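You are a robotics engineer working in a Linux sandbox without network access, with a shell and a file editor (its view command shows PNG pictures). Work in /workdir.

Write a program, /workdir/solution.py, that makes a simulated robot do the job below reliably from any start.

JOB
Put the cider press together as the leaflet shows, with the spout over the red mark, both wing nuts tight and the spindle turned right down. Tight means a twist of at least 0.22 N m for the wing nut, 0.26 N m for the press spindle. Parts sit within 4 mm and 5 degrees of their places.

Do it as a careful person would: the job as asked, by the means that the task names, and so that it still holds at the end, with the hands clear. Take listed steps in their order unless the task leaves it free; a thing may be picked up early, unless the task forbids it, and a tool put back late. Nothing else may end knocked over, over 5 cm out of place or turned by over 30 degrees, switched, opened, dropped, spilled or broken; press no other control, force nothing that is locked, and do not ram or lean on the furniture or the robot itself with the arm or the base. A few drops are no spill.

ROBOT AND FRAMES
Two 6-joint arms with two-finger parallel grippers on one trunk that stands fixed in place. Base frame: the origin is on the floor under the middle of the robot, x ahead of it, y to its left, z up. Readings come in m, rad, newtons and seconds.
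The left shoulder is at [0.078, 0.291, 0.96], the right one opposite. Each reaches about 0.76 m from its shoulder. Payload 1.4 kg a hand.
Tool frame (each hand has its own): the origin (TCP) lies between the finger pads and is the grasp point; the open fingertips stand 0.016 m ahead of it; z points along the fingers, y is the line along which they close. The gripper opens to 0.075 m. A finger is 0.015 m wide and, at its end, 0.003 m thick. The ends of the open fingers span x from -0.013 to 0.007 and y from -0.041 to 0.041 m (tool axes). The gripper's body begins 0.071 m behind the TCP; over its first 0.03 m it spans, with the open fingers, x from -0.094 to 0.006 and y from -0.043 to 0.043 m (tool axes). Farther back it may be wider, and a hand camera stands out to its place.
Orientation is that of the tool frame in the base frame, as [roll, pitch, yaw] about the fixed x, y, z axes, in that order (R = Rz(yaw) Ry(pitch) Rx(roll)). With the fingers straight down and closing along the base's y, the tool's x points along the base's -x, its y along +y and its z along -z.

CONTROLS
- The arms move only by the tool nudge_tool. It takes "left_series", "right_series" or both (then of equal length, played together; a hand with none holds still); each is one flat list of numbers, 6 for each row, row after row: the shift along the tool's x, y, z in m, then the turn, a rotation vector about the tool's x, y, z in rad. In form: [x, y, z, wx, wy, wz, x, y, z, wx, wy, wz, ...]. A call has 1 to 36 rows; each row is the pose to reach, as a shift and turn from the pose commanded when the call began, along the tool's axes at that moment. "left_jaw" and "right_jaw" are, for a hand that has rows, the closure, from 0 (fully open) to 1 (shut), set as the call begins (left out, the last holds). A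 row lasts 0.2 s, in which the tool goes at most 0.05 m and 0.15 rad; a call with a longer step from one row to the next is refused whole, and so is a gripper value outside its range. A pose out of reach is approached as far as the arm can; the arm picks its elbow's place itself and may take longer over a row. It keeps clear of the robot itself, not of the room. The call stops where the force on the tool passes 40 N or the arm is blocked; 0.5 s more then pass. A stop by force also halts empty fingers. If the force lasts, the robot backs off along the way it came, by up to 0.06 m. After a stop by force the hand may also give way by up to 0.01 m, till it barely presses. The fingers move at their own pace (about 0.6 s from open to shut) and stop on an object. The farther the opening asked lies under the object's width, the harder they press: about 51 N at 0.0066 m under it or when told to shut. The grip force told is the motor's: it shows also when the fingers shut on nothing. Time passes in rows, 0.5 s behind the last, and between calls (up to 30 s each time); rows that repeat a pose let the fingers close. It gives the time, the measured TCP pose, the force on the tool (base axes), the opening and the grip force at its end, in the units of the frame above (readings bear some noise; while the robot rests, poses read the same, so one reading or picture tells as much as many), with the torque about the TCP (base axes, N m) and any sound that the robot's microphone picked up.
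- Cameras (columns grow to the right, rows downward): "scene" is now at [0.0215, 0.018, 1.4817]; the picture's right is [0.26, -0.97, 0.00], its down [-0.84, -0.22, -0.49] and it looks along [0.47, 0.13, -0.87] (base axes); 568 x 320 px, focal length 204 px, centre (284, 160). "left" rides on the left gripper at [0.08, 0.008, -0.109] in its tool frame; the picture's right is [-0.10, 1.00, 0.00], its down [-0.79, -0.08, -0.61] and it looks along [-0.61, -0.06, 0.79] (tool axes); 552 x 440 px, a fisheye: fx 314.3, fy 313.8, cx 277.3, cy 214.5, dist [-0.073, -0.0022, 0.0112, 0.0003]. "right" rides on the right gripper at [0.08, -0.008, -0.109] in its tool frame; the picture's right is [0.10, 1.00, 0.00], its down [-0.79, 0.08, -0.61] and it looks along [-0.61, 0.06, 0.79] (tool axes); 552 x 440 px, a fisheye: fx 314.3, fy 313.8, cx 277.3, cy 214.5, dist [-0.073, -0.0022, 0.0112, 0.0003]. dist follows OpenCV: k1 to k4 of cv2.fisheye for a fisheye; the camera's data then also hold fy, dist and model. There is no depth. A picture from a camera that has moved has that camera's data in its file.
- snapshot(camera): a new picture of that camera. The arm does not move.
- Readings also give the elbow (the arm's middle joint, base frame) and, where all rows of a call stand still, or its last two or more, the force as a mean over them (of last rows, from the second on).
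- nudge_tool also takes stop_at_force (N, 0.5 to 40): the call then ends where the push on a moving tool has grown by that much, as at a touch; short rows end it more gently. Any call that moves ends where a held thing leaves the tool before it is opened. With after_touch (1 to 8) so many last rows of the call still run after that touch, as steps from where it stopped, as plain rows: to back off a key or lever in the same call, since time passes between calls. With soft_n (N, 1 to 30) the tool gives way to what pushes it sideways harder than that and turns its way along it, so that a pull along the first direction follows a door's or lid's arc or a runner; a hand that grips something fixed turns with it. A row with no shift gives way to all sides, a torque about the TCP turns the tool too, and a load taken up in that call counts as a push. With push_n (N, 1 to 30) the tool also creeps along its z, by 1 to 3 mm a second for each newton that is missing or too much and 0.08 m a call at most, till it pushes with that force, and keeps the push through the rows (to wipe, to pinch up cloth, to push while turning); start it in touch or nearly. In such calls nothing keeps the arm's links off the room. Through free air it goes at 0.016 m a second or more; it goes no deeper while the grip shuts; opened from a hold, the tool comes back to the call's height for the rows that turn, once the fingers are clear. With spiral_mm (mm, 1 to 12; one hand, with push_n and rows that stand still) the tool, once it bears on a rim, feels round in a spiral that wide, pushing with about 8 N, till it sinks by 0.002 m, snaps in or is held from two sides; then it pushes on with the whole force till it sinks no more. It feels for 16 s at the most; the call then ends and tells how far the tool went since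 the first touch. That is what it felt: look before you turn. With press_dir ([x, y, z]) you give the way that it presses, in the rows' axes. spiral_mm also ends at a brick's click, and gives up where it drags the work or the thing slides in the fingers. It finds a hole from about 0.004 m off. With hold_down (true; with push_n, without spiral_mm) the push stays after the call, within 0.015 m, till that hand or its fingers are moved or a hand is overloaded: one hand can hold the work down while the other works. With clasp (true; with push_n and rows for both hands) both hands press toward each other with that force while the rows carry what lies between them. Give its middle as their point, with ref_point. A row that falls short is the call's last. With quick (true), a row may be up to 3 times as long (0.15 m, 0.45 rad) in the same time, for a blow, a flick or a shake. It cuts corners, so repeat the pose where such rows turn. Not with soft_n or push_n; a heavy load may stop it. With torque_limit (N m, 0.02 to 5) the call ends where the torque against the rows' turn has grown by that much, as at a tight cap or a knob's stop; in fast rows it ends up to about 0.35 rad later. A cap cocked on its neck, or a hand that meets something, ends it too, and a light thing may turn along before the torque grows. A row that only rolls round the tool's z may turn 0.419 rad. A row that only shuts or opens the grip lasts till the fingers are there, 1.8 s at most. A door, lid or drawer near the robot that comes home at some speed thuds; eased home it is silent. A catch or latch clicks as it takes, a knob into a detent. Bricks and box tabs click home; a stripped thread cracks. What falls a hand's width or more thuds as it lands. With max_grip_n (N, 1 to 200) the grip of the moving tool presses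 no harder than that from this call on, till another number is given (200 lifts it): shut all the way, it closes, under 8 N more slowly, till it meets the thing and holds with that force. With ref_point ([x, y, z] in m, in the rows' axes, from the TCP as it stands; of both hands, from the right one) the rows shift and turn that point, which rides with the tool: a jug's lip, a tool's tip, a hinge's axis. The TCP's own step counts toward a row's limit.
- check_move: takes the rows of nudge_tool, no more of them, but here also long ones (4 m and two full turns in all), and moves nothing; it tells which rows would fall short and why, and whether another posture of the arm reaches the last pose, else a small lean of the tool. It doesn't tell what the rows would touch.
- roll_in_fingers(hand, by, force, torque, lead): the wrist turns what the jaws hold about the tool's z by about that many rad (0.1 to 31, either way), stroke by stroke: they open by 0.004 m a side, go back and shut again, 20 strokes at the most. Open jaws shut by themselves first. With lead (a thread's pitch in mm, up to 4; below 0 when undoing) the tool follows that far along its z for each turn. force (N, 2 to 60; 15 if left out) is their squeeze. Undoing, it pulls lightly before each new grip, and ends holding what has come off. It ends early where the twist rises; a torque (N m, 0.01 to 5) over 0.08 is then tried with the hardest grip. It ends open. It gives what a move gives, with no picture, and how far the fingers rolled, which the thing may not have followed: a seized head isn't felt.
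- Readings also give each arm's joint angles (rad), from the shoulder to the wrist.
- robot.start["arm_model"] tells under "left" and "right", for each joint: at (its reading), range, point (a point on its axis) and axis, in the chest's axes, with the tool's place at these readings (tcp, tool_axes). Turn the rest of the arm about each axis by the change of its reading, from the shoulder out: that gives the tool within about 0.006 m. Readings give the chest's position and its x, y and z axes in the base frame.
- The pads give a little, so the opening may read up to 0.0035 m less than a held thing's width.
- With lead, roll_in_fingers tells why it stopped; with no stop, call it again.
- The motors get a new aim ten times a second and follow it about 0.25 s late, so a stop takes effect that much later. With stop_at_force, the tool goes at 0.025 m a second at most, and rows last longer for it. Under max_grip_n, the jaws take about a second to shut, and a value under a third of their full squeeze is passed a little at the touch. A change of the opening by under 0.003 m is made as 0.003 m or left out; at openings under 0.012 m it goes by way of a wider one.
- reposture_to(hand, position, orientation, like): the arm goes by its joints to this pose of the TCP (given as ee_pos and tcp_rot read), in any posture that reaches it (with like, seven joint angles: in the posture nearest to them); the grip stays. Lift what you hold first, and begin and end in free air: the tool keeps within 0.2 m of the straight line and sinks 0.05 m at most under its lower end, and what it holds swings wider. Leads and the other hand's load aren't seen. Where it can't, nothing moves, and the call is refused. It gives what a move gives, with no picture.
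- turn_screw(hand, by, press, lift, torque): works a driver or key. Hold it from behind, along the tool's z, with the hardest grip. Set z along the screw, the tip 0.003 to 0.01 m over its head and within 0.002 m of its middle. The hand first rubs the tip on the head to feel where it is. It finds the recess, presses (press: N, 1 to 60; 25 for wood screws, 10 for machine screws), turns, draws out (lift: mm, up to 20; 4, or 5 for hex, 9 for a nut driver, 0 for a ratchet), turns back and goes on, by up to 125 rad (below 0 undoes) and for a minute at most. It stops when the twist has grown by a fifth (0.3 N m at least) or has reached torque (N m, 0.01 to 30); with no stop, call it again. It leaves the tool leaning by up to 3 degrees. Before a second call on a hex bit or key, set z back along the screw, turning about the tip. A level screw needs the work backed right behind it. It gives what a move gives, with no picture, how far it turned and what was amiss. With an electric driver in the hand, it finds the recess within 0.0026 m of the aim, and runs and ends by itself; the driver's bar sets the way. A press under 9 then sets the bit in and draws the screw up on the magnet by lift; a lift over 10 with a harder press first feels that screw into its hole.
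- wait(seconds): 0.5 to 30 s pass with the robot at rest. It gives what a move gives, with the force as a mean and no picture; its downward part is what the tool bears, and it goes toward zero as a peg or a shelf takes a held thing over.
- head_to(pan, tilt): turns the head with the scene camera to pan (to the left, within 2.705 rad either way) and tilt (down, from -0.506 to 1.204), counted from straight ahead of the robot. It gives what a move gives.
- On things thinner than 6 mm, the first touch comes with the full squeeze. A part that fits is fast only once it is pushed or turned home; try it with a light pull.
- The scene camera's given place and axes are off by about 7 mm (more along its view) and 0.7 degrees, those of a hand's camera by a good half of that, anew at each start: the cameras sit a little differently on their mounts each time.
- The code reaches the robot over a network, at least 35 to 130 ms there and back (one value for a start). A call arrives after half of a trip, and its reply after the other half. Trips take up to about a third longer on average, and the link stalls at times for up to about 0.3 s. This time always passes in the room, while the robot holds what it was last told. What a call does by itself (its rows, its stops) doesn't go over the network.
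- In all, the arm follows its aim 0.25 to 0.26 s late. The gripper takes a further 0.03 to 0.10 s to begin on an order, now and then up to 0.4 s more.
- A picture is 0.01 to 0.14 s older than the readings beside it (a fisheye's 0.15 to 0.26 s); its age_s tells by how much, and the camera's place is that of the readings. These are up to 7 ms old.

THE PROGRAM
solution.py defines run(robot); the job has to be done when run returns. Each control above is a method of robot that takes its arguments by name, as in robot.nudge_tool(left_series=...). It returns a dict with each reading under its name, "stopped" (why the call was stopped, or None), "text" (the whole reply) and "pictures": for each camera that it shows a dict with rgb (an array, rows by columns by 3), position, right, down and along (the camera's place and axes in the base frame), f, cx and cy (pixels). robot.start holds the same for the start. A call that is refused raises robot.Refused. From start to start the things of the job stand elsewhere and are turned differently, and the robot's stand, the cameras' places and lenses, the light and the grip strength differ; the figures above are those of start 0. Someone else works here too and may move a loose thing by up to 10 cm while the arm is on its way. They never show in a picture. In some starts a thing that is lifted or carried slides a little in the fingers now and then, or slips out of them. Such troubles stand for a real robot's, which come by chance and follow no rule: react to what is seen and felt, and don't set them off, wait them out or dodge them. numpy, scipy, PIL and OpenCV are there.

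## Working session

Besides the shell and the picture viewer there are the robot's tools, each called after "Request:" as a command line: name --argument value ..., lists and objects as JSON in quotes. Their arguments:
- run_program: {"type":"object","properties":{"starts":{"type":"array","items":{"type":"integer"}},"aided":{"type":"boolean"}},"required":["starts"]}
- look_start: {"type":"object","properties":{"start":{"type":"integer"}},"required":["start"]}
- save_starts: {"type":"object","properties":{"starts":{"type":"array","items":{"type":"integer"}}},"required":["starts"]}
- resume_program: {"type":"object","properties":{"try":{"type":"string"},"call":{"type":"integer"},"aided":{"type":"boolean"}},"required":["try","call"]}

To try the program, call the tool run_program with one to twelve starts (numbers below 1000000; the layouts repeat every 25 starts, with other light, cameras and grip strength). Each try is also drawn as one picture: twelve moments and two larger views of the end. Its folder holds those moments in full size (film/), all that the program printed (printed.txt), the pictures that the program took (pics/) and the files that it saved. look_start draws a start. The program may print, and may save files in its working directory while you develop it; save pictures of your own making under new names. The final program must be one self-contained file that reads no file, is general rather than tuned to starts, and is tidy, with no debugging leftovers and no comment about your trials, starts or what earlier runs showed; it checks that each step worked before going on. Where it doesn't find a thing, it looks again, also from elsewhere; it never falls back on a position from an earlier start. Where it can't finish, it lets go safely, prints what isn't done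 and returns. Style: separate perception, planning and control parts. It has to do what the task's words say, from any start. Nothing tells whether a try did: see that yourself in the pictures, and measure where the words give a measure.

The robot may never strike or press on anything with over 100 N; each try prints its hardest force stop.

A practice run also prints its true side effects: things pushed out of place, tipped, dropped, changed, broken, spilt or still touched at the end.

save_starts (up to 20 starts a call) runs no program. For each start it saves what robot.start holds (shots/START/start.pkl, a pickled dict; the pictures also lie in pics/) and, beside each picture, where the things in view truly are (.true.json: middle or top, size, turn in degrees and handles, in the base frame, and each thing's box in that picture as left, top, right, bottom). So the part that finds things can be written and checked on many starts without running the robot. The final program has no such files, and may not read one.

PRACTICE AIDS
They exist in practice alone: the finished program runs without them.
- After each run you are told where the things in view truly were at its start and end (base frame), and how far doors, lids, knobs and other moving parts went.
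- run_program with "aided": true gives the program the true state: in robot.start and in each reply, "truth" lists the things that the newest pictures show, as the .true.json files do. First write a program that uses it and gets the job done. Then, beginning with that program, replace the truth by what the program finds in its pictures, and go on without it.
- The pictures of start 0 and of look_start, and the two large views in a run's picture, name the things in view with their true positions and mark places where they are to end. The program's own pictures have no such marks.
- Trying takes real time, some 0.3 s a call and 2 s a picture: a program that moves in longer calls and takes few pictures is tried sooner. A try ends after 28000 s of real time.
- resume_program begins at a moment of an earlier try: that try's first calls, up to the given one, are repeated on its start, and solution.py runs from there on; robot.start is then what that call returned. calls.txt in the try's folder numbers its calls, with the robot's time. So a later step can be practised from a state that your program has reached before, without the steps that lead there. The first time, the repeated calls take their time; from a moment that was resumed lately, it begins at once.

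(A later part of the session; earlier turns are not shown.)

```bash
cd /workdir && sed -n 1,330p src/20_perception.py
```

```text
# ======================================================================== perception

WORKPLACE = np.array([(0.14, -0.45), (0.9, 0.66)])      # the corners of the area in which things are looked for
CELL = 0.002


def grid(area, step, z):
    x, y = np.mgrid[area[0, 0]:area[1, 0]:step, area[0, 1]:area[1, 1]:step]
    return np.stack([x, y, np.full_like(x, z)], -1)


class Picture:
    """A camera's picture, with the strength of its edges in each direction."""

    def __init__(self, data):
        self.rgb = np.ascontiguousarray(data["rgb"])
        self.focal = np.array([data["f"], data.get("fy", data["f"])], float)
        self.centre = np.array([data["cx"], data["cy"]], float)
        self.dist = np.asarray(data["dist"], float) if data.get("model") == "fisheye" else None
        axes = np.array([data["right"], data["down"], data["along"]], float).T
        self.given = pose(Rotation.from_matrix(axes).as_matrix(), data["position"])
        image = cv2.GaussianBlur(self.rgb.astype(np.float32), (0, 0), 0.6)
        level = cv2.GaussianBlur(image.mean(2), (0, 0), 6) + 25
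        gx, gy = (cv2.Scharr(image, cv2.CV_32F, *d) / (32 * level[..., None]) for d in ((1, 0), (0, 1)))
        self.sharp = np.dstack([(gx * gx).mean(2), (gx * gy).mean(2), (gy * gy).mean(2)])
        self.soft = 2 * cv2.GaussianBlur(self.sharp, (0, 0), 1.5)
        self.pose, self.maps = self.given, {}
        self.usable = np.zeros(level.shape, bool)
        self.usable[3:-3, 3:-3] = True
        if self.dist is not None:
            v, u = np.indices(level.shape)
            self.usable &= np.hypot(u - self.centre[0], v - self.centre[1]) < 0.93 * self.focal[0]

    def project(self, X):
        """Pixels of points given in the camera's axes."""
        if self.dist is None:
            return X[..., :2] / np.maximum(X[..., 2:], 1e-3) * self.focal + self.centre
        r = np.hypot(X[..., 0], X[..., 1]) + 1e-9
        angle = np.minimum(np.arctan2(r, X[..., 2]), 1.6)
        a2, k = angle * angle, self.dist
        scale = angle * (1 + a2 * (k[0] + a2 * (k[1] + a2 * (k[2] + a2 * k[3])))) / r
        return X[..., :2] * scale[..., None] * self.focal + self.centre

    def rays(self, pixels):
        xy = (np.asarray(pixels, float) - self.centre) / self.focal
        if self.dist is not None:
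            xy = cv2.fisheye.undistortPoints(xy.reshape(-1, 1, 2), np.eye(3), self.dist).reshape(xy.shape)
        return unit(np.concatenate([xy, np.ones_like(xy[..., :1])], -1))

    def leave_out(self, shape, eye_pose, grow):
        """Bars the pixels that a shape covers; eye_pose is the camera's pose in the shape's axes."""
        height, width = self.usable.shape
        v, u = np.mgrid[0:height:2, 0:width:2] + 0.5
        far = apply(eye_pose, self.rays(np.stack([u, v], -1).reshape(-1, 2)))
        covered = shape.hides(eye_pose[:3, 3], far, grow).reshape(u.shape)
        self.usable &= ~covered.repeat(2, 0).repeat(2, 1)[:height, :width]

    def shows(self, pixels):
        u, v = np.rint(pixels[..., 0]).astype(int), np.rint(pixels[..., 1]).astype(int)
        return self.usable[np.clip(v, 0, self.usable.shape[0] - 1), np.clip(u, 0, self.usable.shape[1] - 1)]

    def strength(self, pixels, normal, soft=False):
        """Contrast across the given directions, less that along them."""
        J = cv2.remap(self.soft if soft else self.sharp, pixels.astype(np.float32), None, cv2.INTER_LINEAR)
        nx, ny = normal[..., 0].astype(np.float32), normal[..., 1].astype(np.float32)
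        across = np.maximum(J[..., 0] * nx * nx + 2 * J[..., 1] * nx * ny + J[..., 2] * ny * ny, 0)
        return np.maximum(np.sqrt(across) - 0.7 * np.sqrt(np.maximum(J[..., 0] + J[..., 2] - across, 0)), 0)

    def normals(self, X, tangent):
        pixels = self.project(X)
        along = unit(self.project(X + 1e-4 * tangent) - pixels)
        return pixels, np.stack([-along[..., 1], along[..., 0]], -1)

    def locate(self, X):
        """Pixels of points given in the base frame."""
        return self.project(apply(inv(self.pose), X))

    def tints(self, pixels):
        """The logarithms of red over blue and of red over green."""
        rgb = cv2.remap(self.rgb, pixels.reshape(1, -1, 2).astype(np.float32), None, cv2.INTER_LINEAR) + 4.0
        return np.log(rgb[0, :, :1] / rgb[0, :, :0:-1]).reshape(pixels.shape)

    def painted(self, kind, poses):
        """For each pose, the share of a part's least matching colour that the picture bears out, by the table's grey."""
        table = self.locate(grid(WORKPLACE, 0.02, TABLE))
        grey = np.percentile(self.tints(table[self.shows(table)]), 35, 0) if self.shows(table).sum() > 20 else 0
        shares = []
        for colour, points in PAINT[kind]:
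            pixels = self.locate(apply(poses, points))
            warm, red = np.moveaxis(self.tints(pixels) - grey, -1, 0)
            fits = dict(red=red > 0.4, wood=(warm > 0.22) & (red < 0.5), grey=warm < 0.3)[colour]
            shares.append(np.where(self.shows(pixels), fits, 0.4).mean(1))
        return np.min(shares, 0)

    def covers(self, area):
        """The corners of that part of an area which the picture shows from near enough; None if there is none."""
        X = grid(area, 0.01, TABLE)
        X = X[self.shows(self.locate(X)) & (norm(X - self.pose[:3, 3]) < (0.65 if self.dist is not None else 2))]
        return np.array([X[:, :2].min(0), X[:, :2].max(0)]) if len(X) > 10 else None

    def edge_maps(self, area, height, cell):
        """How clearly, from 0 to 255, the picture shows a level edge at that height: a map for each of eight directions."""
        key = area.tobytes(), height, cell
        if key not in self.maps:
            pixels = self.locate(grid(area, CELL, height)).astype(np.float32)
            dx, dy = np.gradient(pixels, axis=(0, 1))
            shown, self.maps[key] = self.shows(pixels), []
            for angle in np.arange(8, dtype=np.float32) * np.pi / 8:
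                along = np.cos(angle) * dx + np.sin(angle) * dy
                strength = self.strength(pixels, along[..., ::-1] * np.float32([-1, 1]) / (cv2.magnitude(*cv2.split(along))[..., None] + 1e-9))
                clear = np.where(shown, 255 * strength ** 2 / (strength ** 2 + 0.025 ** 2), 50).astype(np.uint8)
                clear = cv2.blur(cv2.dilate(clear, np.ones((cell // 2 * 2 + 1,) * 2)), (2 * cell - 1,) * 2)
                self.maps[key].append(clear[::cell, ::cell].astype(np.uint16))
        return self.maps[key]


class Outline:
    """The edges of a shape that a picture should show when the shape has about the pose M in the camera's axes."""

    def __init__(self, picture, shape, M, others=()):
        self.picture, self.shape = picture, shape
        eye = inv(M)[:3, 3]
        X, tangent = shape.edges(eye)
        seen = picture.shows(picture.project(apply(M, X)))
        X, tangent = X[seen], tangent[seen]
        seen = ~shape.hides(eye, X)
        for other, N in others:
            a, b = apply(M, shape.middle), apply(N, other.middle)
            if norm(unit(a) - unit(b)) < 1.2 * (shape.radius / norm(a) + other.radius / norm(b)):
                seen &= ~other.hides(inv(N)[:3, 3], apply(inv(N) @ M, X), -0.0002)
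        self.X, self.tangent = X[seen], tangent[seen]
        near = np.flatnonzero(norm(self.X - shape.telltale) < 0.015) if shape.telltale else []
        self.telltale = near if len(near) > 24 else None        # the samples on the shape's telltale, if that is in view

    def __len__(self):
        return len(self.X)

    def match(self, M, reach):
        """For each sample: its pixel and normal, the offset of the likeliest edge within reach, and its weight."""
        pixels, normal = self.picture.normals(apply(M, self.X), self.tangent @ M[:3, :3].T)
        steps = np.arange(-reach - 0.5, reach + 0.51, 0.5)
        profile = self.picture.strength(pixels[:, None] + steps[:, None] * normal[:, None], normal[:, None])
        inner = profile[:, 1:-1]
        clear = ((inner > profile[:, :-2]) & (inner >= profile[:, 2:])) * inner ** 2 / (inner ** 2 + 0.02 ** 2)
        k = (clear * inner ** 0.25 * np.exp(-0.5 * (steps[1:-1] / (0.6 * reach)) ** 2)).argmax(1)
        i = np.arange(len(k))
        a, b, c = profile[i, k], profile[i, k + 1], profile[i, k + 2]
        offset = steps[k + 1] + 0.25 * (a - c) / np.minimum(a - 2 * b + c, -1e-9)
        return pixels, normal, np.where(clear[i, k] > 0, offset, 0), clear[i, k]

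    def support(self, M):
        """The share of the outline that lies on edges of the picture; none if the telltale is missing."""
        if len(self) < 8 or (self.telltale is not None and self.match(M, 3)[3][self.telltale].mean() < 0.4):
            return 0.0
        _, _, offset, weight = self.match(M, 1.5)
        return float((weight * np.exp(-0.5 * (offset / 0.7) ** 2)).mean())

    def normal_equations(self, M, reach):
        """Information matrix and vector for a twist of the shape in its own axes."""
        pixels, normal, offset, weight = self.match(M, reach)
        nudged = self.picture.project(apply(M, self.X[None] + 1e-5 * np.eye(3)[:, None]))
        slope = ((nudged - pixels) * normal).sum(-1).T / 1e-5
        J = np.hstack([slope, np.cross(self.X, slope)])
        weight = weight / (1 + (offset / (0.4 * reach)) ** 2) ** 2 / 1.2 ** 2
        H, g = J.T @ (J * weight[:, None]), J.T @ (weight * offset)
        view = apply(M, self.shape.middle) @ M[:3, :3]
        bias = np.diag([(0.0006 * norm(view)) ** 2] * 3 + [(0.0008 * norm(view) / self.shape.radius) ** 2] * 3)
        bias[:3, :3] += np.outer(view, view) * (0.0008 * norm(view) / self.shape.radius) ** 2
        about = adjoint(pose(p=self.shape.middle))
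        damping = np.linalg.inv(np.eye(6) + H @ about @ bias @ about.T)
        return damping @ H, damping @ g

    def refine(self, M, covariance, reaches=(4, 3, 2, 1.5)):
        """The pose near M that fits the picture best, moving only as the covariance allows."""
        root, moved = matrix_root(covariance), np.zeros(6)
        for reach in reaches if len(self) >= 8 else ():
            H, g = self.normal_equations(M @ from_twist(root @ moved), reach)
            moved += np.linalg.solve(np.eye(6) + root.T @ H @ root, root.T @ g - moved)
        return M @ from_twist(root @ moved)


def search_twists(picture, X, tangent, M, covariance, keep=4, draws=3000):
    """Tries random twists of edge samples that have the pose M; returns the few that meet the most edges."""
    thin = max(1, len(X) // 120)
    X, tangent = X[::thin], tangent[::thin]
    _, normal = picture.normals(apply(M, X), tangent @ M[:3, :3].T)
    rng, root = np.random.default_rng(0), matrix_root(covariance)

    def score(draws, soft):
        pixels = picture.project(apply(M @ from_twist(draws @ root.T), X))
        strength = picture.strength(pixels, normal[None], soft) * picture.shows(pixels)
        return (strength / (strength + 0.03)).mean(1) - 0.003 * (draws ** 2).sum(1)

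    tried = 1.2 * rng.standard_normal((draws, 6)) * np.minimum(np.arange(draws) / 100, 1)[:, None]
    best = tried[np.argsort(-score(tried, True))[:3 * keep]]
    for scale, soft in ((0.25, True), (0.1, False)):
        near = best[:, None] + scale * rng.standard_normal((80, 6)) * (np.arange(80) > 0)[:, None]
        scores = score(near.reshape(-1, 6), soft).reshape(len(best), -1)
        best = near[np.arange(len(best)), scores.argmax(1)][np.argsort(-scores.max(1))]
    return best[:keep] @ root.T


def sweep(picture, shape, lie, area, count=150):
    """Lays the upper edges of a shape over every place and yaw in an area. Returns the best poses and their scores."""
    cell, above = int(shape.radius / CELL / 35) + 1, apply(inv(lie), 10 * EZ)
    X, tangent = shape.edges(above)
    X, tangent, seen = apply(lie, X), tangent @ lie[:3, :3].T, ~shape.hides(above, X)
    X, tangent = (v[seen & (np.abs(tangent[:, 2]) < 0.5)] for v in (X, tangent))
    few = np.unique((X / max(shape.radius / 10, CELL)).round(), axis=0, return_index=True)[1][:250]
    X, heading, step, margin = X[few], np.arctan2(tangent[few, 1], tangent[few, 0]), cell * CELL, 36
    area = area + margin * step * np.array([[-1], [1]])
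    maps = [picture.edge_maps(area, TABLE + 2 * CELL * round(z / (2 * CELL)), cell) for z in X[:, 2]]
    rows, columns = np.array(maps[0][0].shape) - 2 * margin
    best, yaws = np.zeros((2, rows, columns), np.uint16)
    for yaw in range(0, 360, 5):
        cells = (apply(turn(EZ, yaw * DEG), X)[:, :2] / step).round().astype(int) + margin
        total = np.zeros_like(best)
        for (i, j), level, direction in zip(cells, maps, ((heading / DEG + yaw) / 22.5).round().astype(int) % 8):
            total += level[direction][i:i + rows, j:j + columns]
        yaws[total > best], best = yaw, np.maximum(total, best)
    peaks = np.argwhere(best >= cv2.dilate(best, np.ones((7, 7))))
    peaks = tuple(peaks[np.argsort(-1.0 * best[tuple(peaks.T)])[:count]].T)
    x, y = area[0][:, None] + (np.array(peaks) + margin) * step
    return upright(x, y, TABLE, yaws[peaks] * DEG) @ lie, best[peaks] / 255 / len(X)


def pixel_spread(picture, X, M, covariance):
    """How far, in pixels, the points may lie from where they are expected."""
    X = X[::max(1, len(X) // 20)]
    moved = picture.project(apply(M @ from_twist(matrix_root(covariance).T), X)) - picture.project(apply(M, X))
    return float(np.sqrt((moved ** 2).sum((0, 2)).mean()))


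def find_mount(side, nominal, pictures):
    """Where the hand's camera truly sits on the gripper, from pictures of the open fingers."""
    M = inv(nominal)
    shape = finger_outline(side, nominal[:3, 3])
    outlines = [Outline(picture, shape, M) for picture in pictures]
    view = nominal[:3, 2]
    loose = np.diag([0.003 ** 2] * 3 + [0.0] * 3)
    loose[:3, :3] += 0.005 ** 2 * np.outer(view, view)
    fits = []
    for outline in outlines:
        for twist in search_twists(outline.picture, outline.X, outline.tangent, M, loose, keep=3):
            fits.append(outline.refine(M @ from_twist(twist), loose))
    M = max(fits, key=lambda fit: sum(outline.support(fit) for outline in outlines))
    for reach in (2, 1.5, 1.5):
        H, g = map(sum, zip(*(outline.normal_equations(M, reach) for outline in outlines)))
        M = M @ pose(p=np.linalg.solve(H[:3, :3] + np.eye(3), g[:3]))
    return inv(M)


class Body:
    """A thing on the table or in a hand. While a hand holds it, its pose is given in that tool's axes."""

    def __init__(self, kind, block):
        self.kind, self.shape, self.block = kind, SHAPES[kind], block
        self.pose, self.hand, self.width = None, None, None     # the width is the one between the fingers
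        self.support = None         # how well the last picture bore the pose out; None if it didn't show the thing
        self.fitted = kind == "frame"   # whether it is part of the press by now
        self.sure, self.misses = False, 0   # whether it has been found from two places, and how often that failed
        self.lies = lies_of(kind)[:None if kind == "spindle" else 1]     # the lies in which it is looked for

    @property
    def fallen(self):
        """Whether the thing, which lies at rest, has to be set upright before it can be fitted."""
        return tipped(self.pose) and self.kind != "spindle"

    @property
    def level_axes(self):
        """The base frame's axes at the middle of the thing, which lies at rest."""
        return pose(p=apply(self.pose, self.shape.middle))


def resting(lateral, yaw, height=0.0001, tilt=0.001):
    """The spread of the pose of a thing that stands on something."""
    return np.array([lateral, lateral, height, tilt, tilt, yaw])


class World:
    """One Kalman filter over the faults of the arms and of the head camera, and the poses of all things."""

    KINDS = ("frame", "leaflet", "pan", "basket", "beam", "rest", "board", "board", "block", "spindle", "pad", "nut", "nut",
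             "platform")
    AGREES = 0.33

    def __init__(self):
        self.arms = {side: Kinematics(side) for side in ("left", "right")}
        self.mounts, self.joints, self.openings = {}, {}, {}
        self.head_fault, self.ground = np.eye(4), np.zeros((0, 2))
        n = len(Kinematics.FAULT_SPREAD)
        self.blocks = {"left": slice(0, n), "right": slice(n, 2 * n), "scene": slice(2 * n, 2 * n + 6)}
        self.bodies = [Body(kind, slice(2 * n + 6 * i, 2 * n + 6 * i + 6)) for i, kind in enumerate(self.KINDS, 1)]
        self.covariance = np.diag(np.r_[Kinematics.FAULT_SPREAD, Kinematics.FAULT_SPREAD, 0.005, 0.005, 0.01,
                                        [0.01] * 3, np.zeros(6 * len(self.bodies))] ** 2)
        self["platform"].pose, self["platform"].sure = np.eye(4), True

    def all(self, kind):
        return [body for body in self.bodies if body.kind == kind]

    def __getitem__(self, kind):
        return self.all(kind)[0]

    def parts(self):
        return [body for kind in ORDER for body in self.all(kind)]

    def known(self):
        return [body for body in self.bodies if body.pose is not None]

    def tool(self, side):
        return self.arms[side].true_chain(self.joints[side])[-1]

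    def load(self, side):
        return next((body for body in self.bodies if body.hand == side), None)

    def table(self):
        """The part of the table that is surely there, as half planes: what lies between the things on it."""
        points = np.vstack([self.ground] + [apply(body.pose, body.shape.bulk)[:, :2] for body in self.known()
                                            if not body.hand and body.kind != "platform"])
        hull = ConvexHull(points)
        self.ground = points[hull.vertices]
        return hull.equations

    def place_of(self, body):
        return self.tool(body.hand) @ body.pose if body.hand else body.pose

    def put(self, body, T, spread=np.zeros(6), base=None):
        """Forgets what was known of the body's pose and starts again from this one, which may hang on another body's."""
```

```bash
cd /workdir && sed -n 330,630p src/20_perception.py
```

```text
        """Forgets what was known of the body's pose and starts again from this one, which may hang on another body's."""
        body.pose, body.hand = T, None
        self.covariance[body.block] = self.covariance[:, body.block] = 0
        if base:
            A = adjoint(inv(T) @ base.pose)
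            self.covariance[body.block] = A @ self.covariance[base.block]
            self.covariance[:, body.block] = self.covariance[:, base.block] @ A.T
        self.loosen(body, spread)

    def lay(self, body, T, spread, base=None):
        """Puts the body at rest. If it lies tipped, it may also have rolled."""
        self.put(body, T, spread, base)
        self.loosen(body, np.array([0, 0, 0, 0.02, 0, 0.15]) * tipped(T), np.eye(4))

    def loosen(self, body, spread, axes=None):
        """Adds to the spread of the body's pose: in level axes, or in others that are given in the body's own."""
        A = adjoint(inv(body.pose) @ body.level_axes if axes is None else axes)
        self.covariance[body.block, body.block] += A @ np.diag(np.square(spread)) @ A.T

    def take(self, body, side, grasp):
        """The fingers have shut on the body, and so have centred and squared it between them."""
        miss = to_twist(inv(self.tool(side)) @ body.pose @ grasp.pose) * [1, 0, 1, 0, 1, 0]
        self.put(body, from_twist(miss) @ inv(grasp.pose), [0.0003] * 3 + [0.008] * 3)
        body.hand, body.width, body.fitted, body.lies = side, grasp.width, False, lies_of(body.kind)
        self.slide(body, 0.001, 0.03)

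    def slide(self, body, distance, angle):
        """Allows for a held body's sliding along the pads. A thin wall can also cock between them."""
        cocking = angle if body.kind in VESSELS else 0.1 * angle
        self.loosen(body, [distance, 0.1 * distance, distance, cocking, angle, cocking], inv(body.pose) @ shift(z=0.008))

    def shake(self, body, lateral, yaw):
        """Allows for a level shift of the body; the parts of the press shift together."""
        slope = np.zeros((len(self.covariance), 6))
        for other in self.known():
            if other is body or (other.fitted and body.fitted):
                slope[other.block] = adjoint(inv(other.pose) @ body.level_axes)
        self.covariance += slope @ np.diag(resting(lateral, yaw, 0, 0) ** 2) @ slope.T

    def jostle(self, lateral):
        """Allows for a shift of the press, and for one that large of each part that lies loose in it."""
        self.shake(self["frame"], 0.0007, 0.007)
        for body in self.known():
            if body.fitted and body.kind in STACK:
                self.loosen(body, resting(lateral, 0.5 * lateral / body.shape.radius + 0.005 * (body.kind == "block"), 0, 0))

    def arm_moved(self, side, q, opening):
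        """Takes new readings. Joints that have turned may have taken up their slack the other way."""
        if side in self.joints:
            kept = np.exp(-np.abs(q - self.joints[side]) / 0.02)
            slack = np.arange(len(self.covariance))[self.blocks[side]][Kinematics.SLACK]
            self.arms[side].faults[Kinematics.SLACK] *= kept
            self.covariance[slack] *= kept[:, None]
            self.covariance[:, slack] *= kept
            self.covariance[slack, slack] += (1 - kept ** 2) * Kinematics.FAULT_SPREAD[Kinematics.SLACK] ** 2
        self.joints[side], self.openings[side] = q, opening

    def camera(self, name, picture):
        """The camera's pose, and how its twist depends on the filter's state."""
        slope = np.zeros((6, len(self.covariance)))
        if name == "scene":
            slope[:, self.blocks[name]] = np.eye(6)
            return picture.given @ self.head_fault, slope
        arm = self.arms[name]
        trials = arm.faults + 1e-6 * np.eye(len(arm.faults) + 1, len(arm.faults), -1)
        poses = arm.true_chain(self.joints[name], trials)[-1] @ self.mounts[name]
        slope[:, self.blocks[name]] = to_twist(inv(poses[0]) @ poses[1:]).T / 1e-6
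        return poses[0], slope

    def expected(self, name, picture):
        """For each known body: its pose in the camera's axes, and how its twist depends on the filter's state."""
        C, camera_slope = self.camera(name, picture)
        result = {}
        for body in self.known():
            M = inv(self.mounts[name]) @ body.pose if body.hand == name else inv(C) @ self.place_of(body)
            slope = -adjoint(inv(M)) @ camera_slope * (body.hand != name)
            slope[:, body.block] += np.eye(6)
            result[body] = M, slope
        return result

    def _correct(self, step):
        for side, arm in self.arms.items():
            arm.faults = arm.faults + step[self.blocks[side]]
        self.head_fault = self.head_fault @ from_twist(step[self.blocks["scene"]])
        for body in self.known():
            body.pose = body.pose @ from_twist(step[body.block])

    def _outline(self, picture, body, M, expected):
        others = [(other.shape, N) for other, (N, _) in expected.items() if other is not body]
        return Outline(picture, body.shape, M, others)

    def _best_fit(self, picture, body, expected):
        """The body's best pose in the picture within what the filter allows, with its outline and support."""
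        M, slope = expected[body]
        covariance = slope @ self.covariance @ slope.T
        outline = self._outline(picture, body, M, expected)
        if len(outline) < 20:
            return M, outline, None
        spread = pixel_spread(picture, outline.X, M, covariance)
        twists = [np.zeros(6)]
        if spread > 1.2:
            draws = int(np.clip(150 * spread ** 2, 500, 12000))
            twists += list(search_twists(picture, outline.X, outline.tangent, M, covariance, draws=draws))
        fits = [outline.refine(M @ from_twist(twist), covariance, (3, 2, 1.5)) for twist in twists]
        M = max(fits, key=outline.support)
        if spread > 3:
            outline = self._outline(picture, body, M, expected)
        M = outline.refine(M, covariance, (2, 1.5, 1.5))
        return M, outline, outline.support(M)

    def try_fit(self, name, picture, body):
        """The outline and the support of the body's best pose in the picture; nothing is learnt from it."""
        _, outline, support = self._best_fit(picture, body, self.expected(name, picture))
        return outline, support or 0.0

    def calibrated(self, name, picture):
        """Whether it is known well enough where the camera looks."""
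        slope = self.camera(name, picture)[1][3:]
        return np.trace(slope @ self.covariance @ slope.T) < 0.025 ** 2

    def snapshot(self):
        return (self.covariance.copy(), self.head_fault, [arm.faults for arm in self.arms.values()],
                [(body.pose, body.support) for body in self.bodies])

    def return_to(self, snapshot):
        self.covariance, self.head_fault, faults, states = snapshot
        for arm, arm_faults in zip(self.arms.values(), faults):
            arm.faults = arm_faults
        for body, state in zip(self.bodies, states):
            body.pose, body.support = state

    def doubt(self, name, picture, body, spread=None):
        """Allows for a larger shift of the body, or for one of this spread, if the picture fits clearly better so."""
        expected, kept = self.expected(name, picture), self.covariance.copy()
        near = self._best_fit(picture, body, expected)[2]
        if spread is not None:
            self.loosen(body, spread)
        elif body.hand:
            self.slide(body, 0.004, 0.12)
        else:
            self.shake(body, 0.005, 0.002 / body.shape.radius + 0.02)
        wide = self._best_fit(picture, body, expected)[2]
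        lead = dict(pad=0.15, spindle=0.15, nut=0.1).get(body.kind, 0.02) if body.hand else 0.07
        if near is None or wide is None or wide < max(near + lead, self.AGREES):
            self.covariance = kept

    def choose(self, name, picture, body, poses, spread, base=None):
        """Starts the body anew from whichever of the poses the picture bears out best; the first has the benefit of doubt."""
        supports = []
        for T in poses:
            self.put(body, T, spread, base)
            supports.append(self.try_fit(name, picture, body)[1] + 0.04 * (not supports))
        self.put(body, poses[np.argmax(supports)], spread, base)

    def learn(self, name, picture, doubted=(), only=None):
        """Fits the known things to a picture one by one, best known and largest first, and learns from each fit."""
        for body in doubted:
            self.doubt(name, picture, body)
        expected = self.expected(name, picture)

        def rank(body):
            M, slope = expected[body]
            own = np.sqrt(np.trace(self.covariance[body.block, body.block][:3, :3]))
            return (own + 0.003) * norm(apply(M, body.shape.middle)) / body.shape.radius + (body.kind == "leaflet")

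        for body in only or sorted(expected, key=rank):
            body.support = None
            M, slope = expected[body]
            small = body.shape.radius < 0.03 * norm(apply(M, body.shape.middle))
            if small or body.hand not in (None, name) or (body.kind == "platform" and name != "scene"):
                continue
            fit, outline, body.support = self._best_fit(picture, body, expected)
            if body.support is None or body.support < self.AGREES:
                continue
            H, g = outline.normal_equations(fit, 1.5)
            spread = self.covariance @ slope.T
            gain = spread @ np.linalg.inv(np.eye(6) + H @ slope @ spread)
            self._correct(gain @ (g + H @ to_twist(inv(M) @ fit)))
            self.covariance -= gain @ H @ spread.T
            self.covariance = (self.covariance + self.covariance.T) / 2
            expected = self.expected(name, picture)
        picture.pose = self.camera(name, picture)[0]

    def observe(self, name, picture, doubted=()):
        """Learns from a picture. If it fits badly, and clearly better when less is taken for known, that fit is kept."""
        before = self.snapshot()
        self.learn(name, picture, doubted)
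        seen = {body: body.support for body in self.known() if body.support is not None}
        if name in self.arms and seen and (min(seen.values()) < self.AGREES or sum(seen.values()) < 0.55 * len(seen)):
            first = self.snapshot()
            self.return_to(before)
            self.covariance[self.blocks[name], self.blocks[name]] += np.diag((0.3 * Kinematics.FAULT_SPREAD) ** 2)
            for body in seen:
                self.loosen(body, resting(0.002, 0.0015 / body.shape.radius, 0, 0) * (not body.hand))
            self.learn(name, picture, doubted)
            if sum((body.support or 0) - support - 0.03 for body, support in seen.items()) < 0.3:
                self.return_to(first)
                picture.pose = self.camera(name, picture)[0]
        self._watch(self["frame"])

    @staticmethod
    def _watch(body):
        """A body that three pictures running fail to show in its place has to be found anew."""
        if body.sure and body.support is not None:
            body.misses = (body.misses + 1) * (body.support < 0.3)
            body.sure = body.misses < 3


class Finder:
    """Finds the things whose places aren't known."""

    def __init__(self, world):
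        self.world = world
        self.press = {}         # while the frame is being looked for: the last poses of it and of the parts in it

    def forget(self, body):
        if body.kind == "frame" and body.pose is not None:
            self.press = {other: other.pose for other in self.world.known() if other.fitted}
            for other in self.press:
                other.pose = None
        body.pose, body.sure, body.misses, body.fitted = None, False, 0, body.kind == "frame"

    def guess(self, body, T):
        """Starts the body from a rough pose. A frame brings its parts along, and then keeps facing the same way."""
        riders = [other for other in self.press if other is not body] if body.kind == "frame" else []
        if riders and gap(self.press[body], T)[1] > np.pi / 2:
            T = T @ turn(EZ, np.pi)
        lateral, yaw = 0.002 + 0.015 * body.shape.radius, min(0.15, 0.008 / body.shape.radius)
        aloft, in_rest = propped(body.kind, T), body.kind == "spindle" and not tipped(T)
        self.world.lay(body, T, resting(lateral, yaw, 0.004 if aloft or in_rest else 0.0003, 0.08 if aloft else 0.002))
        for other in riders:
            self.world.put(other, T @ inv(self.press[body]) @ self.press[other], resting(0.002, 0.05), body)

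    def view(self, picture, body, poses):
        """For each pose: whether the picture would show the body well, how much of it overlaps the known things there,
        and whether it would touch one."""
        X, eye = apply(poses, body.shape.bulk).reshape(-1, 3), picture.pose[:3, 3]
        (hidden, overlap), distance = np.zeros((2, len(X)), bool), np.full(len(X), np.inf)
        for other in self.world.known():
            if other is not body and not (other.fitted and body.fitted):
                local, e = (apply(inv(self.world.place_of(other)), v) for v in (X, eye))
                hidden |= other.shape.hides(e, local)
                distance = np.minimum(distance, other.shape.distance(local) + 0.02 * ((body.kind, other.kind) == ("spindle", "rest")))
                overlap |= other.shape.hides(e, 2 * local - e, 0.004) & (other.kind != "rest")
        shown, hidden, inside, overlap, touching = (v.reshape(len(poses), len(body.shape.bulk)).mean(1) for v in (
            picture.shows(picture.locate(X)), hidden, distance < -0.002, overlap, distance < 0.006))
        size = picture.focal[0] * body.shape.radius / norm(poses[:, :3, 3] - eye)
        return (shown > 0.8) & (hidden < 0.4) & (inside < 0.1) & (size > 13.5), overlap, touching > 0

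    def detect(self, name, picture, body, area):
        """Starts the body from the pose in which the picture shows it clearly, if there is one in the area."""
        poses, scores = map(np.concatenate, zip(*(sweep(picture, body.shape, lie, area) for lie in body.lies)))
        turns = dict(frame=2, pan=4).get(body.kind, 1)
        poses = (poses[np.argsort(-scores)[:1500], None] @ turn(EZ, np.arange(turns) * 2 * np.pi / turns)).reshape(-1, 4, 4)
        poses = poses[picture.painted(body.kind, poses) > 0.45]
        good, overlap, touching = self.view(picture, body, poses)
        aloft = propped(body.kind, poses)
        doubt = np.where(aloft, 0.06, 0.25 * overlap * (body.shape.radius < 0.06))
        order = sorted(np.flatnonzero(good & (touching | ~aloft)), key=lambda i: overlap[i] > 0.5 and not aloft[i])
        best, most = None, 0
        for i in order[:8 + len(body.lies) // 2]:
            self.guess(body, poses[i])
            outline, support = self.world.try_fit(name, picture, body)
            merit = (support - doubt[i]) * (outline.telltale is not None or not body.shape.telltale)
            if merit > CLEARLY[body.kind] and (merit - 0.3) * np.sqrt(len(outline)) > most:
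                best, most = poses[i], (merit - 0.3) * np.sqrt(len(outline))
        self.forget(body)
        if best is not None:
            self.guess(body, best)
            self.world.learn(name, picture, only=[body])
        return best is not None

    def confirm(self, name, picture, body):
        """Finds the body afresh. If it is where it was seen before, it is sure; if it stays unseen, it is given up."""
        world, middle = self.world, apply(body.pose, body.shape.middle)
        before, kept, misses = body.pose, world.snapshot(), body.misses + picture.shows(picture.locate(middle))
        area = picture.covers(middle[:2] + np.array([[-0.03], [0.03]]))
        if area is not None and self.view(picture, body, before[None])[0][0]:
            self.forget(body)
            found = self.detect(name, picture, body, area)
            if found and body.shape.apart(inv(before) @ body.pose) > 0.01:
                return
            world.return_to(kept)
            body.sure, misses = found, 0 if found else misses + 2
        body.misses = misses
        if misses > 4 and not body.sure:
            self.forget(body)

    def search(self, name, picture):
        """Learns from the known things in a picture, checks the unsure ones, and looks for the missing ones."""
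        world = self.world
        world.observe(name, picture)
        area = picture.covers(WORKPLACE)
        for body in world.bodies if area is not None and world.calibrated(name, picture) else ():
            if body.pose is not None and not body.sure and name != "scene":
                self.confirm(name, picture, body)
            if body.pose is None and not body.sure:
                body.sure = self.detect(name, picture, body, area) and body.kind == "leaflet"
```

```bash
cd /workdir && sed -n 1,330p src/30_planning.py
```

```text
# ======================================================================== planning

Grasp = namedtuple("Grasp", "pose width opening cost")      # the pose is the tool's, in the part's axes
Move = namedtuple("Move", "side grasp goal final")
Haul = namedtuple("Haul", "side grasp way")                 # the way is a series of motions from where the part lies
HOVER = 0.015                                               # how far above its way in a carried part arrives
LIFT = 0.03                                                 # how far a part is raised before it is carried
HOP = 0.048                                                 # how far a hauled part is raised to pass over others
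GOOD = 3.0                                                  # a move that costs less is taken without a search for relays
STEP = 10 * DEG                                             # strokes are planned in such steps
LEANS = np.r_[-65:-10:5, -10:10:2.5, 10:36:5] * DEG          # how the hand may lean at a screw
CLEAR = 0.02                                                # how far the fingers rise to get clear of a screw
BACK = 0.04                                                 # how far the hand comes and goes along its fingers
CREEP = 2.2 * DEG                                           # the block is laid so far clockwise, as it creeps back
HIGH = 1.06                                                 # at this height the hand is above everything
VERGE = 0.06                                                # parts are best laid this far from the table's edge
YARD = (0.24, -0.3), (0.6, 0.5)                             # the corners of the area in which parts are laid aside
WALL = 0.675                                                # the room is known to be free up to this y


def select(grasps, index):
    return Grasp(*(np.asarray(field)[index] for field in grasps))


def hand_room(shape, tools, opening):
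    """How far the hand is from a shape, for tool poses in the shape's axes."""
    centres = apply(tools, HAND_BALLS[:, :3] + np.multiply.outer(np.multiply.outer(opening, HAND_BALLS[:, 4]), EY))
    return (shape.distance(centres.reshape(-1, 3)).reshape(centres.shape[:-1]) - HAND_BALLS[:, 3]).min(-1)


def shuts_freely(shape, grasps):
    """Whether the pads' long edges, with some play, stay clear of the shape's wider parts."""
    edge = np.linspace(PAD_CORNERS[:2], PAD_CORNERS[1:3], 8).reshape(-1, 3) - 0.0035 * EX
    points = apply(grasps.pose @ shift(y=np.outer((-1, 1), grasps.width / 2 + 0.002)), edge)
    return (shape.distance(points.reshape(-1, 3)) > 0).reshape(points.shape[:-1]).all((0, 2))


@functools.cache
def pinches_of(kind):
    """One grasp for each pinch and each way round of the fingers, with the TCP at the pinch."""
    found = []
    for (point, axis, width, cost), sign in itertools.product(PINCHES[kind], (1, -1)):
        y, z = sign * axis, EX if abs(axis[2]) > 0.5 else EZ
        found.append((pose(np.stack([np.cross(y, z), y, z], 1), point), width, width, cost))
    return Grasp(*map(np.array, zip(*found)))


def varied(pinches, swing, depth, gape, tilt=0.0, twist=0.0):
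    """Grasps that come from that side, end that far behind the pinch, open that much wider, and are that much askew."""
    skew = np.hypot(tilt, twist)
    tools = pinches.pose @ turn(EY, swing) @ turn(EX, tilt) @ turn(EZ, twist) @ shift(0.0005, 0, -depth)
    return Grasp(tools, pinches.width, np.minimum(pinches.width + gape + 0.03 * skew, OPEN),
                 pinches.cost + 50 * depth + 40 * (0.016 - gape) + 2 * skew)


@functools.cache
def grasps_of(kind, below=LOOSE):
    """The grasps at a kind's better pinches, from every side. For fitting it, the camera has to look down on it."""
    pinches, shape = pinches_of(kind), SHAPES[kind]
    index, swing, depth = map(np.array, zip(*itertools.product(
        np.flatnonzero(pinches.cost < below), np.arange(48) * np.pi / 24, (0.012, 0.0095, 0.007, 0.003))))
    grasps = varied(select(pinches, index), swing, depth, 0.016)
    for back, gape, room in ((0, 0.002, -0.0005), (0, 0.016, 0.0015), (0.01, 0.016, 0.0015), (0.02, 0.016, 0.0015)):
        grasps = select(grasps, hand_room(shape, grasps.pose @ shift(z=-back), grasps.width + gape) > room)
    return select(grasps, (apply(grasps.pose, [EYE])[:, 0, 2] > 2 * shape.middle[2] + 0.018) | (below > LOOSE))


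def fingertips(lean, low, bearing):
    """The tool leaning about y, with the pads' lowest corner at that height and the part that bears on the z axis."""
    T = turn(EY, np.pi + lean)
    rim = apply(T, np.linspace(PAD_CORNERS[:-1], PAD_CORNERS[1:], 60).reshape(-1, 3))
    chord = rim[rim[:, 2] < rim[:, 2].min() + bearing, 0]
    return shift(-(chord.min() + chord.max()) / 2, 0, low - rim[:, 2].min()) @ T


@functools.cache
def twists_of(kind):
    """All grasps by which a screw can be turned."""
    return Grasp(*map(np.array, zip(*[
        (turn(EZ, yaw + flip) @ fingertips(lean, low, bearing), width, width + 0.016, abs(wrap(yaw, np.pi / 2)) - 20 * width)
        for yaw, low, bearing, width in THREADS[kind].twists for flip in (0, np.pi) for lean in LEANS])))


def plumb(T):
    return upright(*T[:3, 3], yaw_of(T))


def level_move(A, B):
    """The level shift and the turn about the vertical that lead from one pose toward another."""
    return upright(*B[:2, 3], A[2, 3], yaw_of(B)) @ inv(plumb(A))


def screwed(kind, angle):
    """The motion of a screw that is turned clockwise by that angle, in its own axes."""
    return shift(z=-THREADS[kind].pitch * np.asarray(angle) / (2 * np.pi)) @ turn(EZ, -angle)


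def seats(world, body, creep=CREEP):
    """The poses that a part may have in the press, and from how far above them its way is narrow."""
    frame = world["frame"].pose

    def on(base, height, count):
        return upright(*base[:2, 3], TABLE + height, yaw_of(frame) + np.arange(count) * 2 * np.pi / count)

    twins = [other.pose for other in world.all(body.kind) if other.fitted and other is not body]
    floor = BASE_TOP + PAN_FLOOR
    if body.kind == "pan":
        return on(frame, BASE_TOP, 1), 0.008
    if body.kind == "basket":
        return on(frame, floor, 20), 0.008
    if body.kind == "board":
        poses = on((frame + world["basket"].pose) / 2, floor + PULP, 2) @ shift(y=0.0004)
        return (poses[gap(poses, twins[0])[1] > np.pi / 2] if twins else poses), BASKET_TOP - PULP
    if body.kind == "block":
        return on(frame, floor + PULP + BOARD_TOP, 2) @ turn(EZ, -creep), 0.0
    if body.kind == "pad":
        return on(world["block"].pose, floor + PULP + BOARD_TOP + RECESS, 24), BLOCK_TOP - RECESS
    if body.kind == "beam":
        return on(frame, SHOULDER, 2), ROD_TOP - SHOULDER
    if body.kind == "spindle":
        return on(world["beam"].pose, SHOULDER + BEAM_TOP - 0.004, 24), 0.004
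    rods = [frame @ shift(x) for x in (-ROD_X, ROD_X)]
    return np.vstack([on(rod, ROD_TOP - 0.001, 24) for rod in rods
                      if all(norm((rod - twin)[:2, 3]) > 0.05 for twin in twins)]), 0.001


def nearest_seat(world, body, creep=0.0):
    """The seat that the body is nearest to; one that may have any yaw has the body's."""
    poses = seats(world, body, creep)[0]
    distance, angle = gap(poses, body.pose)
    seat = poses[(distance + 0.01 * angle).argmin()]
    return upright(*seat[:3, 3], yaw_of(body.pose)) if len(poses) > 2 else seat


def held_as(body, grasp, count=1):
    """The grasp as the body now sits in the hand, as a list."""
    return Grasp(*(np.array([field] * count) for field in grasp._replace(pose=inv(body.pose))))


class Planner:
    """Finds grasps, resting places and free ways, from what the world model holds."""

    def __init__(self, world):
        self.world = world
        self.rng = np.random.default_rng(0)
        self.shunned = []       # tool poses at which a step went wrong

    @contextlib.contextmanager
    def at_turn_of(self, body):
        """Makes the world look as it will when all the parts before this one are in the press."""
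        parts = self.world.parts()
        earlier = {other: other.pose for other in parts[:parts.index(body)] if not other.fitted}
        try:
            for other in earlier:
                other.pose, other.fitted = seats(self.world, other)[0][0], True
            yield
        finally:
            for other, T in earlier.items():
                other.pose, other.fitted = T, False

    # ---- room

    def room(self, X, without=(), side=None, sight=0.08, floor=TABLE):
        """How far each point is from the table, the things, the robot and the other arm; exact up to sight."""
        flat = X.reshape(-1, 3)
        unseen = max([2 * body.shape.middle[2] for body in self.world.bodies if body.pose is None], default=0)
        least = np.minimum(flat[:, 2] - floor - unseen, WALL - flat[:, 1])
        sight = np.broadcast_to(sight, X.shape[:-1]).ravel()
        for body in self.world.known():
            if body not in without:
                T = self.world.place_of(body)
                near = norm(flat - apply(T, body.shape.middle)) < body.shape.radius + sight
                if near.any():
                    least[near] = np.minimum(least[near], body.shape.distance(apply(inv(T), flat[near])))
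        for other in set(self.world.arms) - {side} if side else ():
            centres, sizes, _ = self.world.arms[other].balls(self.world.joints[other], OPEN)
            for centre, size in zip(centres[sizes > 0.025], sizes[sizes > 0.025]):
                least = np.minimum(least, norm(flat - centre) - size - 0.07)
        return least.reshape(X.shape[:-1])

    def clearance(self, side, q, opening, load=None):
        """How much room the arm has at these joint angles, with the body that it may hold."""
        centres, radii, tool = self.world.arms[side].balls(q, opening)
        radii = radii + 0.03 * norm(centres - tool[..., None, :3, 3])
        least = (self.room(centres, [load], side, radii + 0.02) - radii).min(-1)
        if load:
            least = np.minimum(least, self.room(apply(tool @ load.pose, load.shape.bulk), [load], side, 0.02).min(-1))
        return least

    def hemmed(self, side, opening):
        """Whether the fingers would meet something if they went to that opening where they are."""
        room = self.clearance(side, np.tile(self.world.joints[side], (8, 1)), np.linspace(self.world.openings[side], opening, 8))
        return room.min() < min(room[0] - 0.0005, 0.001)

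    def way_out(self, side):
        """The shift by which the hand leaves a thing: back along the fingers, or straight up if that is freer."""
        tool = self.world.tool(side)
        ways = np.array([-BACK * tool[:3, 2], LIFT * EZ])
        ease = self.judge(side, pose(p=ways[:, None] * [[0.5], [1]]) @ tool, self.world.openings[side], [])[0]
        return ways[np.minimum(ease + [0.3, 0], 1).argmax()]

    def body_room(self, body, poses):
        """How far the body would be from the other things at each of the poses."""
        points = apply(poses, body.shape.bulk)
        points[..., 2] = np.maximum(points[..., 2], TABLE + 0.012)
        return self.room(points, [body], sight=0.04, floor=0.0).min(-1)

    def judge(self, side, stations, opening, without):
        """For each series of tool poses: how many times the room that it needs the arm has, and what they cost."""
        opening, half = np.broadcast_to(opening, len(stations)), len(stations) // 2
        if stations.size > 80000:
            return np.hstack([self.judge(side, stations[part], opening[part], without) for part in np.s_[:half, half:]])
        arm, (ease, cost) = self.world.arms[side], np.full((2, len(stations)), [[-np.inf], [np.inf]])
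        left = np.flatnonzero(stations[:, 0, 2, 2] < 0.1)
        for count in (1, None):
            left = left[arm.ideal_joints(stations[left, :count])[1].min(1) > -0.04] if len(left) else left
        if len(left):
            q, margin = arm.joints(stations[left], 1)
            reached = margin.min(1) > 0.01
            left, q, margin = left[reached], q[reached], margin.min(1)[reached]
        if len(left):
            centres, radii, tools = arm.balls(q, opening[left, None])
            needed = 0.0007 + 0.05 * np.maximum(norm(centres - tools[..., None, :3, 3]) - 0.02, 0)
            free = ((self.room(centres, without, None, radii + 0.03) - radii) / needed).min((1, 2))
            sight_line = np.multiply.outer((0.2, 0.35, 0.5, 0.65), self.world.mounts[side][:3, 3])
            blind = self.room(apply(tools, sight_line), without, None, 0.01).min((1, 2)) < 0.006
            ease[left] = np.minimum(free, margin / 0.06)
            cost[left] = 1 / np.clip(free, 0.1, 5) + 0.03 / margin + 0.4 * (np.pi - tilt_of(tools[:, 0])) ** 2 + 3 * blind
            for T in self.shunned:
                distance, angle = gap(tools[:, 0], T)
                cost[left] += (distance < 0.07) & (angle < 0.4)
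        return ease, cost

    def rate(self, side, stations, opening, without, least_ease=1.0):
        """The cost of each series of tool poses; infinite where one is out of reach or touches something."""
        ease, cost = self.judge(side, stations, opening, without)
        return np.where(ease > least_ease, cost, np.inf)

    # ---- views

    def sight(self, field, cameras, X, hidden=False):
        """How well a hand's camera, with that field of view, sees each point from each of the poses."""
        local = apply(inv(cameras), X)
        steep = np.maximum(cameras[:, 2, 3:] - X[:, 2], 0) / norm(local)
        quality = field.shows(field.project(local)) * np.minimum(0.33 / norm(local), 1) ** 2 * steep
        for row, camera in zip(quality, cameras) if hidden else ():
            for body in self.world.known():
                if body.sure:
                    back, open_to_view = inv(self.world.place_of(body)), np.flatnonzero(row)
                    row[open_to_view] *= ~body.shape.hides(apply(back, camera[:3, 3]), apply(back, X[open_to_view]))
        return quality

    def viewpoint(self, side, field, X, weights, taken, lowest):
        """The tool pose from which the points are seen best, away from the camera places taken so far, and its worth."""
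        arm = self.world.arms[side]
        q = self.rng.uniform([-1.1, -0.6, 0.5, -0.8, 0.9, -1.9], [1.0, 1.1, 2.5, 1.4, 2.2, 1.9], (4000, 6))
        tools = arm.true_chain(q)[-1]
        cameras = tools @ self.world.mounts[side]
        good = (tools[:, 2, 3] > lowest) & (tools[:, 2, 3] < 1.12) & (cameras[:, 2, 2] < -0.3) & (tools[:, 0, 3] > 0.2)
        for place in taken:
            good &= norm(cameras[:, :3, 3] - place) > 0.1
        good = np.flatnonzero(good)
        good = good[self.clearance(side, q[good], OPEN) > 0.018]
        good = good[np.argsort(-self.sight(field, cameras[good], X) @ weights)[:25]]
        worth = self.sight(field, cameras[good], X, hidden=True) @ weights
        return (worth.max(), side, tools[good[worth.argmax()]]) if len(good) else (-1, side, None)

    # ---- grasps and moves

    def rate_grasps(self, side, body, grasps, poses, rise=LIFT, least_ease=1.0):
        """For each pose of the body and each grasp, the cost of taking it up there or of setting it down."""
        tools = (poses[:, None] @ grasps.pose).reshape(-1, 4, 4)
        stations = np.stack([tools, shift(z=rise) @ tools, tools @ shift(z=-BACK / 2), tools @ shift(z=-BACK)], 1)
        cost = self.rate(side, stations, np.tile(grasps.opening, len(poses)), [body], least_ease)
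        return cost.reshape(len(poses), len(grasps.pose))

    def shortlist(self, grasps, cost, count):
        """Good grasps, spread over all that work, and their costs."""
        order = np.argsort(cost + self.rng.uniform(0, 0.7, len(cost)))[:count]
        order = order[np.isfinite(cost[order])]
        return select(grasps, order), cost[order]

    def best_move(self, body, picks, poses, rise):
        """The cheapest way to bring the body to each of the poses: its cost, and the move."""
        costs, moves = np.full(len(poses), np.inf), [None] * len(poses)
        for side, (grasps, cost) in picks.items():
            total = cost + self.rate_grasps(side, body, grasps, poses, rise)
            for i in np.flatnonzero(total.min(1, initial=np.inf) < costs):
                costs[i], moves[i] = total[i].min(), Move(side, select(grasps, total[i].argmin()), poses[i], False)
        return costs, moves

    def inset(self, body, poses):
        """How far the body would lie within that part of the table which is surely there."""
        points = apply(poses, body.shape.bulk)[..., :2]
        return -np.max([(points @ edge[:2]).max(-1) + edge[2] for edge in self.world.table()], 0)

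    def free_spots(self, body, count, area=YARD, lies=None):
        """Poses in which the body would lie clear of everything; first those that are far from it and from the verge."""
        if lies is None:
            lies = lies_of(body.kind)[:None if body.kind == "spindle" or tipped(self.world.place_of(body)) else 1]
        lies = np.vstack([lies, lies[tipped(lies) & (body.kind != "board")] @ turn(EZ, np.pi)])
        x, y, yaw = self.rng.uniform([*area[0], -np.pi], [*area[1], np.pi], (3000, 3)).T
        poses = upright(x, y, TABLE, yaw) @ self.rng.choice(lies, len(x))
        poses = poses[self.inset(body, poses) > 0]
        free = np.minimum(self.body_room(body, poses), 0.04)
        order = np.argsort(-free - 0.4 * np.minimum(self.inset(body, poses), VERGE) + self.rng.uniform(0, 0.015, len(free)))
        return poses[order[free[order] > 0.012][:count]]

    def higher_lies(self, body, count):
        """Free poses in which a fallen body is more nearly upright, to fall the rest of the way; the best first."""
        lies = np.vstack([lies_of(body.kind, share)[1:] for share in (0, 0.25, 0.45, 0.7, 1)])
        spots = self.free_spots(body, count, YARD, lies[tilt_of(lies) < tilt_of(body.pose) - 0.5])
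        drops = self.rng.choice([0, 0.012], len(spots))
        return (shift(z=drops) @ spots)[np.argsort(tilt_of(spots) + 40 * drops)]

    def prospects(self, body, spots):
        """For each spot, the cost of taking the body on from there; if nothing will do, the nearer spots cost less."""
        with self.at_turn_of(body):
            grasps, (goals, entry) = grasps_of(body.kind), seats(self.world, body)
            if body.fallen:
                grasps, goals = grasps_of(body.kind, WEAK), np.vstack([goals, self.higher_lies(body, 30)])
            few = select(grasps, self.rng.permutation(len(grasps.cost))[:12000 // len(goals)])
            onward = {side: self.shortlist(few, self.rate_grasps(side, body, few, goals, entry + HOVER).min(0) + few.cost, 60)
                      for side in self.world.arms}
            cost = self.best_move(body, onward, spots, LIFT)[0]
            if cost.min() > 2 * GOOD and not body.fallen:
                anyhow = dict.fromkeys(self.world.arms, self.shortlist(few, few.cost + GOOD, 150))
                cost = np.minimum(cost, self.best_move(body, anyhow, spots, LIFT)[0])
```

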